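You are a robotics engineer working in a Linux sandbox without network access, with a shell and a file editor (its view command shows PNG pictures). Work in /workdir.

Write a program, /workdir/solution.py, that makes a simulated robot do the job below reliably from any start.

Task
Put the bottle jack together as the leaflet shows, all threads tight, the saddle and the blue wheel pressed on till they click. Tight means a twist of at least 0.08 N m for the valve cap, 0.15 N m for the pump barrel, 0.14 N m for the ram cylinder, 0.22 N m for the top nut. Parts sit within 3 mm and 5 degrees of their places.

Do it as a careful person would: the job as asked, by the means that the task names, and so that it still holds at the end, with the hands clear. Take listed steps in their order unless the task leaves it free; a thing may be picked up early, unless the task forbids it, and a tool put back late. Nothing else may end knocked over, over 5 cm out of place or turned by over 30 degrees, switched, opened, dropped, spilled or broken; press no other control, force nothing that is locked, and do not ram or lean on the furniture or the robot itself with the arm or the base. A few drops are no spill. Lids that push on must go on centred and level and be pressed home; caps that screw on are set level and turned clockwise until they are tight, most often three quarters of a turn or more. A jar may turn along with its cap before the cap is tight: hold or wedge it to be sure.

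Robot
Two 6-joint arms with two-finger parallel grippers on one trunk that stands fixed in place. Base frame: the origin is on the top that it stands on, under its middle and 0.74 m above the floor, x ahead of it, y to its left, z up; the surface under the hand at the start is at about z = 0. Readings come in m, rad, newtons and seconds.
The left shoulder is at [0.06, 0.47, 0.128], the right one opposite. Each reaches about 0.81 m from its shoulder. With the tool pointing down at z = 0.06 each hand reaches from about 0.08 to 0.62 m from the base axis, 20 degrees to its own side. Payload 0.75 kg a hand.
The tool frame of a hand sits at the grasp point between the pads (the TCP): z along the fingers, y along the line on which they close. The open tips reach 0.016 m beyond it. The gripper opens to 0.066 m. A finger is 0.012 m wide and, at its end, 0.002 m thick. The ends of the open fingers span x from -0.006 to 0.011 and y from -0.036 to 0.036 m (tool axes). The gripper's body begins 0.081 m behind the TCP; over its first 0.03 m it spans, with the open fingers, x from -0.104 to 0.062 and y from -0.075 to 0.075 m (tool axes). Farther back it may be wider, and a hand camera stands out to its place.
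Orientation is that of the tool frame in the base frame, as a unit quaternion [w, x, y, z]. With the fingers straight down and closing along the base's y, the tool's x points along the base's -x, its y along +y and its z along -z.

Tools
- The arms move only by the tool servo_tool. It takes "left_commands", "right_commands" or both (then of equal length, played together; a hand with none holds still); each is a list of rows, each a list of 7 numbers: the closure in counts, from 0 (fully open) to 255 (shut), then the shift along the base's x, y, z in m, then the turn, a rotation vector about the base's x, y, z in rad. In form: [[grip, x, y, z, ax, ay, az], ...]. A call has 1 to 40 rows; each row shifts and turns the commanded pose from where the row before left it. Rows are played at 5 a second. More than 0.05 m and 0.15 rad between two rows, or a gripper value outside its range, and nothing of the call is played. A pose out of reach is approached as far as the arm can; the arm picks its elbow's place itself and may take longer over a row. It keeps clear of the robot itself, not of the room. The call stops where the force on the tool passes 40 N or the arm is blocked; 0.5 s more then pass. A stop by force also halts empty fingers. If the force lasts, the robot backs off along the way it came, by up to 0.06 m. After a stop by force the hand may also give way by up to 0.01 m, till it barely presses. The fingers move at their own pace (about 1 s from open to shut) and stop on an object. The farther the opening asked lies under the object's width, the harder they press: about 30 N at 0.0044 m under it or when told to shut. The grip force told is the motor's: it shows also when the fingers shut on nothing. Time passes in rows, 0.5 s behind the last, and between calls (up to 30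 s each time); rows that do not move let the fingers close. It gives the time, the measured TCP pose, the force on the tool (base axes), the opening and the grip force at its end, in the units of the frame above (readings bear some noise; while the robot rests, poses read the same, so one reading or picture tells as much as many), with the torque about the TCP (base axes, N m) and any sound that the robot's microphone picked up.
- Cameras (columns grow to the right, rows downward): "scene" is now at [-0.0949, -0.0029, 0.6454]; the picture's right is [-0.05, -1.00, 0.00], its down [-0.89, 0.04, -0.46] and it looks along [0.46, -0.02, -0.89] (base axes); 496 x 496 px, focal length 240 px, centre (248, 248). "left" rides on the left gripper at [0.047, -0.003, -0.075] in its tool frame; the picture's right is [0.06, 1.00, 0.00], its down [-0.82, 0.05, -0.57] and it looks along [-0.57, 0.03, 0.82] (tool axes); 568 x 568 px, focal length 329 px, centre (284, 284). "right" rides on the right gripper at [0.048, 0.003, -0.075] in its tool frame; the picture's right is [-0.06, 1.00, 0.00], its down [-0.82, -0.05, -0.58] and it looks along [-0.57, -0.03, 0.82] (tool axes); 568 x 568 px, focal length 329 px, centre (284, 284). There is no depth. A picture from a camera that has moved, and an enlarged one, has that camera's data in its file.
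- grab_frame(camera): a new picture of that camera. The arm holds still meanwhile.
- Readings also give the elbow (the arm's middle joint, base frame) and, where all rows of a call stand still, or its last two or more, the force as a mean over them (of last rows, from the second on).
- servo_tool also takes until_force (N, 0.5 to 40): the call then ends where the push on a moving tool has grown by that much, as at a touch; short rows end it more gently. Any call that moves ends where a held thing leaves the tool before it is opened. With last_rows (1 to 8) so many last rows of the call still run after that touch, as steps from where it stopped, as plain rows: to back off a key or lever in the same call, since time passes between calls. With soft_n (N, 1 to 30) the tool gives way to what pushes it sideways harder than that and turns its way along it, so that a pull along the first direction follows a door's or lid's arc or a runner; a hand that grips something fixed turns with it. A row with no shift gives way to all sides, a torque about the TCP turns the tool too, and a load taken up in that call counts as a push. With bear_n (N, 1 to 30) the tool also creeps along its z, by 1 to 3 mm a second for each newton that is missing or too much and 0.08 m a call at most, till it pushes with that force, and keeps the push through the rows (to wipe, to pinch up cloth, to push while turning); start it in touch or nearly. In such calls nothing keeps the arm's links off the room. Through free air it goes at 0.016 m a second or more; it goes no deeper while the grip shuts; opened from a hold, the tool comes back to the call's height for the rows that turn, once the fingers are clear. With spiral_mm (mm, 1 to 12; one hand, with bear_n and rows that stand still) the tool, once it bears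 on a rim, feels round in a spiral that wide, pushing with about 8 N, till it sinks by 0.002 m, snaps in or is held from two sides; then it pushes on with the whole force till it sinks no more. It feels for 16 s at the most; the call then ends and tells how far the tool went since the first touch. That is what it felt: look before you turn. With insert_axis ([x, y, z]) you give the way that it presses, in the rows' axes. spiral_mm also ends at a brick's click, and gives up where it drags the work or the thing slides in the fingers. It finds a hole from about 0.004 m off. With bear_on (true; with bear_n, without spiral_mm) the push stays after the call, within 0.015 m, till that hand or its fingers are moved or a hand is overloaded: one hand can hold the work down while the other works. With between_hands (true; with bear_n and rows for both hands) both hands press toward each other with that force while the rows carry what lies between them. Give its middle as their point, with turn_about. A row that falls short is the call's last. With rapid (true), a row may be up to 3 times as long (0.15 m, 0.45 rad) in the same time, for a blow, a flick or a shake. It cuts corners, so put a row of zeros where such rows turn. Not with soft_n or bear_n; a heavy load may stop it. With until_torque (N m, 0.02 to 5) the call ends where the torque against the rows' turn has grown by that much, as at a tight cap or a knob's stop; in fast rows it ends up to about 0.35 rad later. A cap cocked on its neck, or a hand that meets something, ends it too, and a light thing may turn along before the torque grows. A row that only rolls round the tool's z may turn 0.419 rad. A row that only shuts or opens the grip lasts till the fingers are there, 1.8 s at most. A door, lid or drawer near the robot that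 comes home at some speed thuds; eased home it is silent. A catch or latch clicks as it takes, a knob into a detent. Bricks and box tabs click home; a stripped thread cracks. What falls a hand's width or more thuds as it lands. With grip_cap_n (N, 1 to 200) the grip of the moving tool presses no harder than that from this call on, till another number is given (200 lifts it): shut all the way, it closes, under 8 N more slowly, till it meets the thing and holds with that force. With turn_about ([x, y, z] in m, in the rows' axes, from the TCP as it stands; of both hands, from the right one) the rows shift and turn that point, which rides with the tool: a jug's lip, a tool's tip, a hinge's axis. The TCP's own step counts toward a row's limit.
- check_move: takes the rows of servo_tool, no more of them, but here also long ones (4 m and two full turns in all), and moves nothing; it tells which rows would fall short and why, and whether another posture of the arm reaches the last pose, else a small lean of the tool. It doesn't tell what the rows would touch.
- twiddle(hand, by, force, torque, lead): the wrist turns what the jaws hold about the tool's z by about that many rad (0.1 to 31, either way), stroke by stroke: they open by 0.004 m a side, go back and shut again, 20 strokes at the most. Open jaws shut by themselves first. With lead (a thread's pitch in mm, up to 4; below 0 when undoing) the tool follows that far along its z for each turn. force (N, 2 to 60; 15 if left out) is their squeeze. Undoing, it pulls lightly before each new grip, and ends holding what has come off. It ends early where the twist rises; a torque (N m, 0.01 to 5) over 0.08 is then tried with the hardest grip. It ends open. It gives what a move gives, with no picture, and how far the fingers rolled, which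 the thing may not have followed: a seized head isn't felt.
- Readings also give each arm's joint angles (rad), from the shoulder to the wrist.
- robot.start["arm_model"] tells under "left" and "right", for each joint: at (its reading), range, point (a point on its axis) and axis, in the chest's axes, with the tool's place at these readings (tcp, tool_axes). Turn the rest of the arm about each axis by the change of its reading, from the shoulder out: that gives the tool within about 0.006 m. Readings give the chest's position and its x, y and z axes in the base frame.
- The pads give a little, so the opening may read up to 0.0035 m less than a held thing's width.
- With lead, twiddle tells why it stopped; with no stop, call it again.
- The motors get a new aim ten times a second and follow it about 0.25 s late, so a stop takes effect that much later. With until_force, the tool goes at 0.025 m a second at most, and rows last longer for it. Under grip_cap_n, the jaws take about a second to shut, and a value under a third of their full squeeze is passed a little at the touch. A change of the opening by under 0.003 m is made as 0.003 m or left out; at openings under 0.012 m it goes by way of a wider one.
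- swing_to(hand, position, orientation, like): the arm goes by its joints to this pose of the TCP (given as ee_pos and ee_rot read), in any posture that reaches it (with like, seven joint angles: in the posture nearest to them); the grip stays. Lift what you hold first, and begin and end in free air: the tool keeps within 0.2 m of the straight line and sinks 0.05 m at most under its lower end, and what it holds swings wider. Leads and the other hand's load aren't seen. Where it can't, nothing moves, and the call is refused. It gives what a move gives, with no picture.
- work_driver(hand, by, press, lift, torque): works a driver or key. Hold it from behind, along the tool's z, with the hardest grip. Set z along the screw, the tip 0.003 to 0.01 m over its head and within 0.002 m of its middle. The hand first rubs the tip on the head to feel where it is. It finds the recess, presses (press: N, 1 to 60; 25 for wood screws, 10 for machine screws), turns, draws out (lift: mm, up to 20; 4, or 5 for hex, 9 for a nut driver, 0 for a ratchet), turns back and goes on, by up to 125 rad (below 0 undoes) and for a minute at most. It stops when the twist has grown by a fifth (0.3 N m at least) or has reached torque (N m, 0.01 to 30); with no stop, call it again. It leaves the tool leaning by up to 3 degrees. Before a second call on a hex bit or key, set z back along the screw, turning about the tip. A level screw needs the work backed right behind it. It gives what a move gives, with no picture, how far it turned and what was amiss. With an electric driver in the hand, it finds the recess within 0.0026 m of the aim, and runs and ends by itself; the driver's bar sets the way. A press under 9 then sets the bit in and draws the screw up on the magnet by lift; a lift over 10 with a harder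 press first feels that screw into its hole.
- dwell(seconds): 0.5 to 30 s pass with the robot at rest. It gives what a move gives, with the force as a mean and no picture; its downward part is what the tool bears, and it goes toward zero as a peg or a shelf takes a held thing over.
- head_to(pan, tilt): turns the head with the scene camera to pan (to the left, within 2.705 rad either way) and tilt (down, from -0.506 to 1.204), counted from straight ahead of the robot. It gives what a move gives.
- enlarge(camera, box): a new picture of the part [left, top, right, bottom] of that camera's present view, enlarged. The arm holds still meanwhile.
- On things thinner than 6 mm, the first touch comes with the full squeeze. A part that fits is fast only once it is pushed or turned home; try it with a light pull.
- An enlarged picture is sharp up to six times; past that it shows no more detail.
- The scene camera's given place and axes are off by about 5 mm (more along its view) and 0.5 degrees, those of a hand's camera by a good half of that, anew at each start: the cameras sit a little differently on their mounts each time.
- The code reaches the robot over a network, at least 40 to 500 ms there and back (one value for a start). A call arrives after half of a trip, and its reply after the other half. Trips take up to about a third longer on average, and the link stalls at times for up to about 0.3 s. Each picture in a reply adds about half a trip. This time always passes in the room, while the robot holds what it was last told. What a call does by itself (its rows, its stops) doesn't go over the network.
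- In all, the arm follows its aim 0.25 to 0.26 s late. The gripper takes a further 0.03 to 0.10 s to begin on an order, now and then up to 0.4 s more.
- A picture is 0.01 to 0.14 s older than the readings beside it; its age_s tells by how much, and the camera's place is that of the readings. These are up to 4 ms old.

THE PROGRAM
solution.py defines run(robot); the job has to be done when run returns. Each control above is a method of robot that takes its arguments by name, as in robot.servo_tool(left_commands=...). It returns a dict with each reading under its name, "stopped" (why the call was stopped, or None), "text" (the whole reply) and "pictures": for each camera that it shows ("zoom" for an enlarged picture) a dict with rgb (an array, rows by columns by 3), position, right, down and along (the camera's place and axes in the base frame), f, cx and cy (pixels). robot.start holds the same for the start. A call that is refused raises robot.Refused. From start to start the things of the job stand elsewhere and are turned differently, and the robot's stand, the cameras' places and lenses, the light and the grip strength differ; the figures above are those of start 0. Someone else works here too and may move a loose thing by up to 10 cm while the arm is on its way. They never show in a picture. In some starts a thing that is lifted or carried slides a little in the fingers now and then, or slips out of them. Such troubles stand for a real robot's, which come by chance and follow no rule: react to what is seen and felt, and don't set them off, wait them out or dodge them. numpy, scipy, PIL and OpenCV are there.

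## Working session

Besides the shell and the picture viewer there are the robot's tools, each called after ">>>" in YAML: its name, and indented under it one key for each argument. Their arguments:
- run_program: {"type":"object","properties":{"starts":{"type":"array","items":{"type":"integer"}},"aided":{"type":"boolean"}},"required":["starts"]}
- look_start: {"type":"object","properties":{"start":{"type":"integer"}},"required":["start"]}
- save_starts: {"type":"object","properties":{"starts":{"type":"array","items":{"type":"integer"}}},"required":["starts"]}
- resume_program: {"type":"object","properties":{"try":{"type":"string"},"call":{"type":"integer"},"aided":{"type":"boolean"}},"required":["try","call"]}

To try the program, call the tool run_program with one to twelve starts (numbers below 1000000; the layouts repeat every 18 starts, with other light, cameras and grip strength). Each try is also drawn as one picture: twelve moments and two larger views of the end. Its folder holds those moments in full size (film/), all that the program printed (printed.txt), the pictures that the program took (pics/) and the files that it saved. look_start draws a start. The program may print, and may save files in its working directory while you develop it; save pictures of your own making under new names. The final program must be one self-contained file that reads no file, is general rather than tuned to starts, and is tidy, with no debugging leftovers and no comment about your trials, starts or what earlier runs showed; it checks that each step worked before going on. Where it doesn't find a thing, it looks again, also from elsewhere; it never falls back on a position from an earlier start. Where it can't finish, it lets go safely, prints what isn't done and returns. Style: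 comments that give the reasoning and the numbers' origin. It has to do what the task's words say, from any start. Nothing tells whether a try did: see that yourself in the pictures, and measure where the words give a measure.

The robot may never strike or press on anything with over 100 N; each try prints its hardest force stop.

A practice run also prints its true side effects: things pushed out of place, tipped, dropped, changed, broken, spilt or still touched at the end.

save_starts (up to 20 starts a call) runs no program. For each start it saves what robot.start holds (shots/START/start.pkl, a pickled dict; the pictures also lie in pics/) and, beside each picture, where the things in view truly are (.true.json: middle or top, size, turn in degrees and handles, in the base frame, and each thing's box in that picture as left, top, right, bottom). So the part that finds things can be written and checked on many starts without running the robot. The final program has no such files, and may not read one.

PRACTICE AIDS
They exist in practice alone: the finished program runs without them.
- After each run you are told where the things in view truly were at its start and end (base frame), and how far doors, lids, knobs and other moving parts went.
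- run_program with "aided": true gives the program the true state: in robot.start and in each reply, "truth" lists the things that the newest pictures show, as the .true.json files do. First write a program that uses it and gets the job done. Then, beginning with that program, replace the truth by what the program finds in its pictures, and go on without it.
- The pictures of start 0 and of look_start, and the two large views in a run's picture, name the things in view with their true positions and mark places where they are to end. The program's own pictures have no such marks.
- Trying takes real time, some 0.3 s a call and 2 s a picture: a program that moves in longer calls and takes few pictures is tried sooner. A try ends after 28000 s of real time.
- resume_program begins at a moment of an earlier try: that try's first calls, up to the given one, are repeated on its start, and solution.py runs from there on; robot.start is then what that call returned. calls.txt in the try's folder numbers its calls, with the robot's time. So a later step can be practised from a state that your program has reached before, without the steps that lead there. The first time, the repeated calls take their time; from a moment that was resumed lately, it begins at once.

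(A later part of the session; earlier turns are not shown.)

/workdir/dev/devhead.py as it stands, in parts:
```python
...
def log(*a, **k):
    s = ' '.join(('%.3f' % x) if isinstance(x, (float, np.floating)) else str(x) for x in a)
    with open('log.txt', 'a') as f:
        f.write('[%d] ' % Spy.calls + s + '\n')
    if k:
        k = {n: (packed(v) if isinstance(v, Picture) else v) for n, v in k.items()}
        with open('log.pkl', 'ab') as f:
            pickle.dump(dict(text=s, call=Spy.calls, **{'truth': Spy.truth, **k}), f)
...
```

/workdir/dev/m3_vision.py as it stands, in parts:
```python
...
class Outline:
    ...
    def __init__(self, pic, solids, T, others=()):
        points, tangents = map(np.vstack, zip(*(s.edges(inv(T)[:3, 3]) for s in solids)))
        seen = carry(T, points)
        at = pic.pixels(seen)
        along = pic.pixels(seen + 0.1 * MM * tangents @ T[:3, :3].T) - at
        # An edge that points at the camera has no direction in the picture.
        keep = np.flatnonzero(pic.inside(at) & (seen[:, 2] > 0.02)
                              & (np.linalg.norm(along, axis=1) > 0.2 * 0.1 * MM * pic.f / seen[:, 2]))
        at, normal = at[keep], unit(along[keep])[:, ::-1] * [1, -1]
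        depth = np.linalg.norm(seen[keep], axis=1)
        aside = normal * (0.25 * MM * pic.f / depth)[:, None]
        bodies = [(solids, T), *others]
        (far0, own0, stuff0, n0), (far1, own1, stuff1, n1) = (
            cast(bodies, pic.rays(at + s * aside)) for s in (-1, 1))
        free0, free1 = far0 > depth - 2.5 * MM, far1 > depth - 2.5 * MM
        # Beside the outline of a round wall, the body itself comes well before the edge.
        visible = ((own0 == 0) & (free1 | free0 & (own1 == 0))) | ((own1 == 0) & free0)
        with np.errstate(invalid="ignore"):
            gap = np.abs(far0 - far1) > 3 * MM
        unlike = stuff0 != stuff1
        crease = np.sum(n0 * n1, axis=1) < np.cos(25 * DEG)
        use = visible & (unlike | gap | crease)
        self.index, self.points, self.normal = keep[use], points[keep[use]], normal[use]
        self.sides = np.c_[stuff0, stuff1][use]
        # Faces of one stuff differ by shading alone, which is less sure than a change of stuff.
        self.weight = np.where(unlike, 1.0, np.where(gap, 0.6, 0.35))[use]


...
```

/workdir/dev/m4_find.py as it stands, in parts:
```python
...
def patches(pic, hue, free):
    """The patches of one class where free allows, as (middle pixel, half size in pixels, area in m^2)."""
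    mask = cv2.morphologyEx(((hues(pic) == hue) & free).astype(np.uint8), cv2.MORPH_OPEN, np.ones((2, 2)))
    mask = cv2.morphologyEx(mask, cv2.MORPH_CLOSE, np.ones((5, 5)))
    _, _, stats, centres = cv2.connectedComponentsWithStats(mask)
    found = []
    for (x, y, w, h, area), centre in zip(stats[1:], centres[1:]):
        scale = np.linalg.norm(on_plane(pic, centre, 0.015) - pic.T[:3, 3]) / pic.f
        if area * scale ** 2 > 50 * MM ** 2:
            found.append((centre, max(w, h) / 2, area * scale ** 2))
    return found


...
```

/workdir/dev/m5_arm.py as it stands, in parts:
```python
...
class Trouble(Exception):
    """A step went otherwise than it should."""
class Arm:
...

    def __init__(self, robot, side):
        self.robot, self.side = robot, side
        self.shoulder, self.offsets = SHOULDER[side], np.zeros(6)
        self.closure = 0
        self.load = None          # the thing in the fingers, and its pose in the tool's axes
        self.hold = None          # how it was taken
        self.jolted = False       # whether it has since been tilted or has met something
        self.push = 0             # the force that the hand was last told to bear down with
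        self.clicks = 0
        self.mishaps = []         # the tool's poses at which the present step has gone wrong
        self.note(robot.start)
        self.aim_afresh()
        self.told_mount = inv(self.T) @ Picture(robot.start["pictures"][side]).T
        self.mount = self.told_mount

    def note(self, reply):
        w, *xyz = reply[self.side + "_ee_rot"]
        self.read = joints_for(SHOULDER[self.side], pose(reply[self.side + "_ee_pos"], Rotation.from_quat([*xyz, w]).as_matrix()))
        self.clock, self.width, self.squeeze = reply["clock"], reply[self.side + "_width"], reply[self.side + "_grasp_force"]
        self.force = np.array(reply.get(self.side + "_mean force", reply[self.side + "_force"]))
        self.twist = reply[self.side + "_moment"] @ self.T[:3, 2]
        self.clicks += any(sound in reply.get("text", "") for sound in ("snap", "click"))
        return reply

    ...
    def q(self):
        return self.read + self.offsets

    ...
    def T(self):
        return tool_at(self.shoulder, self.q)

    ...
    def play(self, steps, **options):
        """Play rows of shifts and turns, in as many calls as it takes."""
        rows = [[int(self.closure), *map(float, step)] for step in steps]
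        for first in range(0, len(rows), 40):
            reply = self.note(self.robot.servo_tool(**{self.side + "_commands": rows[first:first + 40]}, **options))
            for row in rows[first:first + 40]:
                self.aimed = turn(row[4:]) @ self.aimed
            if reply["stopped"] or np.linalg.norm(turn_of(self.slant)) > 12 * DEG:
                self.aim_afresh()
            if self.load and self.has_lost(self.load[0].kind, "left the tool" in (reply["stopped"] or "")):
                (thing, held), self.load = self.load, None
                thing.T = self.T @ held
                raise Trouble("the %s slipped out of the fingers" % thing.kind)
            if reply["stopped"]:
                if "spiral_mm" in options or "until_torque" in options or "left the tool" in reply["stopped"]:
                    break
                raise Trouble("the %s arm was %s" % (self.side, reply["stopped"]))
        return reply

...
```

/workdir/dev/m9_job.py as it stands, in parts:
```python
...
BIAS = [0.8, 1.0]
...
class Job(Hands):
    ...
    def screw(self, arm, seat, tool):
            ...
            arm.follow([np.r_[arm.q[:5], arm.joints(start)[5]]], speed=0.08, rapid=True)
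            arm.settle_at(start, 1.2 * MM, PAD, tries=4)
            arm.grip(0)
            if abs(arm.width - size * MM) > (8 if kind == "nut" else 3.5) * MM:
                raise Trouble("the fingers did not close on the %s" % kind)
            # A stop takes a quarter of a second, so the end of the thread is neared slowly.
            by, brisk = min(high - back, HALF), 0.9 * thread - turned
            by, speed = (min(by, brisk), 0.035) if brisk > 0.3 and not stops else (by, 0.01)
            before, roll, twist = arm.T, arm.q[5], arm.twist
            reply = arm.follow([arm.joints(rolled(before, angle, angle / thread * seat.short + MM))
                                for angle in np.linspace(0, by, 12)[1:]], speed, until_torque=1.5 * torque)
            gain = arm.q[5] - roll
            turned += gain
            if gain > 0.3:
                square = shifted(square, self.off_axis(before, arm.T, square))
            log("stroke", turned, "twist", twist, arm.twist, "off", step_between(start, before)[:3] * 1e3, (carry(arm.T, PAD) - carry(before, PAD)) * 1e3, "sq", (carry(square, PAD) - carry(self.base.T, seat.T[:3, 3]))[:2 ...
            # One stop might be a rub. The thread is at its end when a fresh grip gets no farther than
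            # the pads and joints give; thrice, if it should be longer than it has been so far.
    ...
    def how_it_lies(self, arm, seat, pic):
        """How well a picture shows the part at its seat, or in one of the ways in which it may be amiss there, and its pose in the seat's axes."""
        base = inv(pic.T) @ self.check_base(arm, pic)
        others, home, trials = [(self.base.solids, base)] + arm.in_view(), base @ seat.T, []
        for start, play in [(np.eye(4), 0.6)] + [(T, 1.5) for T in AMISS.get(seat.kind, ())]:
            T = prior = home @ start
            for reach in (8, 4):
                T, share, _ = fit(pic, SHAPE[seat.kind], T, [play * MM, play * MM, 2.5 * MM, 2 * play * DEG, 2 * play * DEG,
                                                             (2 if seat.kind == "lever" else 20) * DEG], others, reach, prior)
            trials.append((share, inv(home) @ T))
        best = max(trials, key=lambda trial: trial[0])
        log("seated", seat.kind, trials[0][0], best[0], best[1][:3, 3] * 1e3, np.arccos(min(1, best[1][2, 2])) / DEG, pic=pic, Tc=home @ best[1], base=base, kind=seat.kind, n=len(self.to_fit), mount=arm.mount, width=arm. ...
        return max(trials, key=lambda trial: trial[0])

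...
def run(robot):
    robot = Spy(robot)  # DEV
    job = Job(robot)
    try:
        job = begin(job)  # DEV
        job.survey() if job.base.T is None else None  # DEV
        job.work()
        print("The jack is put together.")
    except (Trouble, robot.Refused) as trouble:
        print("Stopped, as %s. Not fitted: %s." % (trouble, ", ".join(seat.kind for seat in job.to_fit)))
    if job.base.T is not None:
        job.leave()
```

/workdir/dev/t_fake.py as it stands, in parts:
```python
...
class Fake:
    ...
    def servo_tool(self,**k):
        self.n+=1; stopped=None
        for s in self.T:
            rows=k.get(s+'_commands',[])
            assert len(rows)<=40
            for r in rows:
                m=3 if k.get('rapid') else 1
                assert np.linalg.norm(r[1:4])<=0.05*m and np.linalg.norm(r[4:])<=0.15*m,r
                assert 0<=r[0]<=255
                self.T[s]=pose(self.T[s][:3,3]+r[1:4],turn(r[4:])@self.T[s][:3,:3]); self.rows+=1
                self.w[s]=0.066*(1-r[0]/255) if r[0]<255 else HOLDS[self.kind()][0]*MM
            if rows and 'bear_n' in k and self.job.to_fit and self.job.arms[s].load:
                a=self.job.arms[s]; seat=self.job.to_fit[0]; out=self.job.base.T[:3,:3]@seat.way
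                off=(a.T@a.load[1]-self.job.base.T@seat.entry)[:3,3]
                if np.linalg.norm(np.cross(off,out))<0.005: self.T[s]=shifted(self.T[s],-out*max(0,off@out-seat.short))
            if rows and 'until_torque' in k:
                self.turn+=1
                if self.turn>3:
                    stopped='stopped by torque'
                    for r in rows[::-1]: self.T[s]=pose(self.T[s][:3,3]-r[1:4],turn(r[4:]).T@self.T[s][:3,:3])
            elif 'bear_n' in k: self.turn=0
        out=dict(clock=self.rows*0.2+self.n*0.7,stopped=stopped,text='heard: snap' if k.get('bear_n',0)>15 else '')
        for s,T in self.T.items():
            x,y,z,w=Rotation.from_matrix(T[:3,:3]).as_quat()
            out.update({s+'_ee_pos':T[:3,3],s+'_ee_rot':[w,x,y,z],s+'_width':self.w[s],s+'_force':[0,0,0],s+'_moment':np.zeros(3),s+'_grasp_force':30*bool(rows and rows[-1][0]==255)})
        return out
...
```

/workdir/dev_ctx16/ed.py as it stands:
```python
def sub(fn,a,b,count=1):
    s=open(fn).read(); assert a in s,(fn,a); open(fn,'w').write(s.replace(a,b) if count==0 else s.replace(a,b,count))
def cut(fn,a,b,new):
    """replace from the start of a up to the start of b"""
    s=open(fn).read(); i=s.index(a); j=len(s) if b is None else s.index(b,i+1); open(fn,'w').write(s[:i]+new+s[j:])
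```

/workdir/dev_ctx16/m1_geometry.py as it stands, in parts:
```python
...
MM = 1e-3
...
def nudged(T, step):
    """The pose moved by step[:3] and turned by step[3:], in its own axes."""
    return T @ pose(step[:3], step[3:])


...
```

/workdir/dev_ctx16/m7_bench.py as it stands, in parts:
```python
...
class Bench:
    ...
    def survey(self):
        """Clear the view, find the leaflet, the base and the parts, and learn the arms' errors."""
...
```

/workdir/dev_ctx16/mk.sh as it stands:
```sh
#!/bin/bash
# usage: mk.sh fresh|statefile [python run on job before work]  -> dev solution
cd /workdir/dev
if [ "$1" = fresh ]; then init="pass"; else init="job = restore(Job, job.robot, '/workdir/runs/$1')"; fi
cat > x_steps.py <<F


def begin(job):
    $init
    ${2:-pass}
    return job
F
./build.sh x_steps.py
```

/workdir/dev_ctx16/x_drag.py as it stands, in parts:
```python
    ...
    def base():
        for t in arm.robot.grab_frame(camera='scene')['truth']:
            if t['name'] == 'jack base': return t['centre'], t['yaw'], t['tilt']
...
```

```bash
cd /workdir/runs; cat /tmp/cast.txt | tail -8; python3 - <<'E'
import glob,re,collections
S=collections.defaultdict(list)
for r in sorted(glob.glob('055_*')):
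    cur=None; out=r[9:]+' '
    for l in open(r+'/log.txt'):
        l=re.sub(r'^\[\d+\] ','',l.strip()); n=re.findall(r'-?\d+\.?\d*',l)
        if l.startswith('RESULT stock'): out+=l[13:40]
        if l.startswith('wall'): cur=dict(b=tuple(n[-2:]),sh=n[0],d=n[1:4]); 
        elif l.startswith('gripped') and cur: cur['w']=n[0]; cur['f']=n[1]
        elif l.startswith('seal in hand') and cur and 'tw' not in cur: cur['s2']=n[0]; cur['y']=n[3]; cur['z']=n[4]; cur['tw']=n[5]
        elif l.startswith('RESULT') and cur:
            cur['ok']=l.split()[-1]; S[cur['b']].append((r[9:],cur)); cur=None
        elif l.startswith('RESULT') and 'stock' not in l: out+=' '+l
    print(out)
for b,L in S.items():
    print(b,sum(c['ok']=='True' for _,c in L),len(L))
    print('  '+'; '.join('%s w%.1f z%.1f tw%.0f%s'%(r,float(c['w']),float(c.get('z',9)),float(c.get('tw',99)),'' if c['ok']=='True' else ' X s%s'%c.get('s2','')[:4]) for r,c in L))
E
```

```text
054_start137 |none [541.  31.] |warm 0.0 |cold 0.0 |dark 0.0
054_start138 |none [496. -48.] miss [spring] |warm 12.0 miss [spring] |cold 4.0 miss [spring] |dark 12.0 miss [spring]
054_start139 |none [548.  48.] |warm 4.0 |cold 0.0 |dark 0.0
054_start141 |none [542. 115.] |warm 0.0 |cold 3.0 |dark 4.0
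054_start142 |none [532.  12.] |warm 0.0 |cold 0.0 |dark 0.0
054_start143 |none [528.   2.] |warm 0.0 |cold 0.0 |dark 0.0
054_start144 |none [484. -36.] |warm 0.0 |cold 0.0 |dark 4.0
054_start145 |none [480. -64.] |warm 0.0 other [valve] |cold 0.0 other [valve] |dark 0.0
110 [] [0.53 0.  ] 2
116 [] [0.48 0.11] 2
121 [] [0.54 0.05] 2 RESULT [1.6, 1.0] False RESULT unreachable
124 [] [0.53 0.01] 2
131 [] [ 0.48 -0.01] 2 RESULT [0, 0] False
136 [] [0.54 0.07] 2
138 [] [ 0.48 -0.05] 2
139 [] [0.54 0.05] 2 RESULT [0.8, 1.0] False RESULT unreachable RESULT unreachable
141 [] [0.54 0.11] 2
145 [] [ 0.49 -0.06] 2 RESULT [0, 0] False
('0.8', '1.0') 21 29
  110 w4.2 z-0.1 tw29 X s0.47; 110 w5.9 z-1.5 tw8; 110 w5.9 z-0.1 tw3; 116 w4.1 z1.5 tw37 X s0.81; 116 w6.2 z-0.0 tw0; 116 w5.0 z-0.8 tw6; 121 w4.9 z0.9 tw21 X s0.80; 121 w3.9 z1.4 tw26 X s0.80; 121 w6.0 z0.5 tw3; 124 w6.3 z3.2 tw8; 124 w5.4 z1.5 tw7; 124 w5.7 z2.6 tw1; 131 w5.1 z2.3 tw9; 131 w4.2 z-0.1 tw30 X s0.38; 131 w6.1 z2.5 tw3; 136 w5.6 z2.1 tw7; 136 w4.5 z1.8 tw9; 136 w6.3 z1.9 tw8; 138 w6.1 z0.7 tw7; 138 w5.4 z1.1 tw3; 138 w5.4 z1.5 tw1; 139 w3.5 z0.6 tw35 X s0.77; 139 w6.2 z-0.1 tw7; 141 w5.7 z1.4 tw3; 141 w5.2 z1.2 tw13 X s0.81; 141 w6.0 z1.4 tw2; 145 w6.2 z1.5 tw8 X s0.54; 145 w6.2 z2.5 tw2; 145 w6.0 z1.5 tw4
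('1.6', '1.0') 25 28
  110 w5.3 z0.1 tw2; 110 w5.9 z-0.4 tw1; 110 w5.9 z0.3 tw1; 116 w5.0 z0.8 tw1; 116 w6.2 z-0.2 tw-0; 116 w5.0 z0.7 tw1; 121 w4.9 z-1.4 tw2; 121 w5.6 z-1.5 tw-3 X s0.53; 124 w5.7 z3.1 tw5; 124 w5.4 z1.7 tw1; 124 w5.7 z2.1 tw1; 131 w6.1 z2.4 tw1; 131 w5.3 z2.4 tw2; 131 w6.1 z2.2 tw2; 136 w6.0 z1.7 tw3; 136 w5.9 z0.5 tw1; 136 w6.2 z-1.1 tw2 X s0.53; 138 w6.1 z1.1 tw2; 138 w5.4 z1.7 tw5; 138 w5.8 z1.5 tw2; 139 w5.5 z-0.2 tw1; 139 w6.1 z-0.1 tw10 X s0.79; 141 w6.2 z1.4 tw2; 141 w5.2 z0.8 tw3; 141 w6.0 z1.5 tw1; 145 w6.0 z2.9 tw-2; 145 w6.0 z0.3 tw-2; 145 w6.2 z0.9 tw7
('0', '0') 19 26
  110 w5.3 z0.9 tw8; 110 w5.9 z0.2 tw10 X s0.86; 110 w5.9 z1.1 tw18 X s0.80; 116 w5.5 z1.1 tw8; 116 w6.2 z-0.4 tw1; 116 w5.0 z0.1 tw3; 121 w4.3 z0.7 tw14 X s0.77; 121 w4.9 z1.4 tw21 X s0.79; 124 w5.7 z4.0 tw9; 124 w5.7 z1.2 tw1; 124 w5.4 z3.2 tw6; 131 w6.1 z2.4 tw4; 131 w6.1 z1.7 tw2; 136 w6.0 z0.3 tw8; 136 w5.3 z2.2 tw13 X s0.71; 136 w6.0 z0.3 tw6; 138 w5.4 z1.1 tw1; 138 w5.1 z1.6 tw4; 138 w5.8 z1.5 tw3; 139 w5.9 z0.7 tw16 X s0.81; 139 w6.0 z-0.3 tw10; 141 w6.0 z1.8 tw15 X s0.80; 141 w5.5 z0.8 tw7; 141 w5.5 z1.9 tw9; 145 w6.2 z2.9 tw1; 145 w6.0 z3.5 tw6
```

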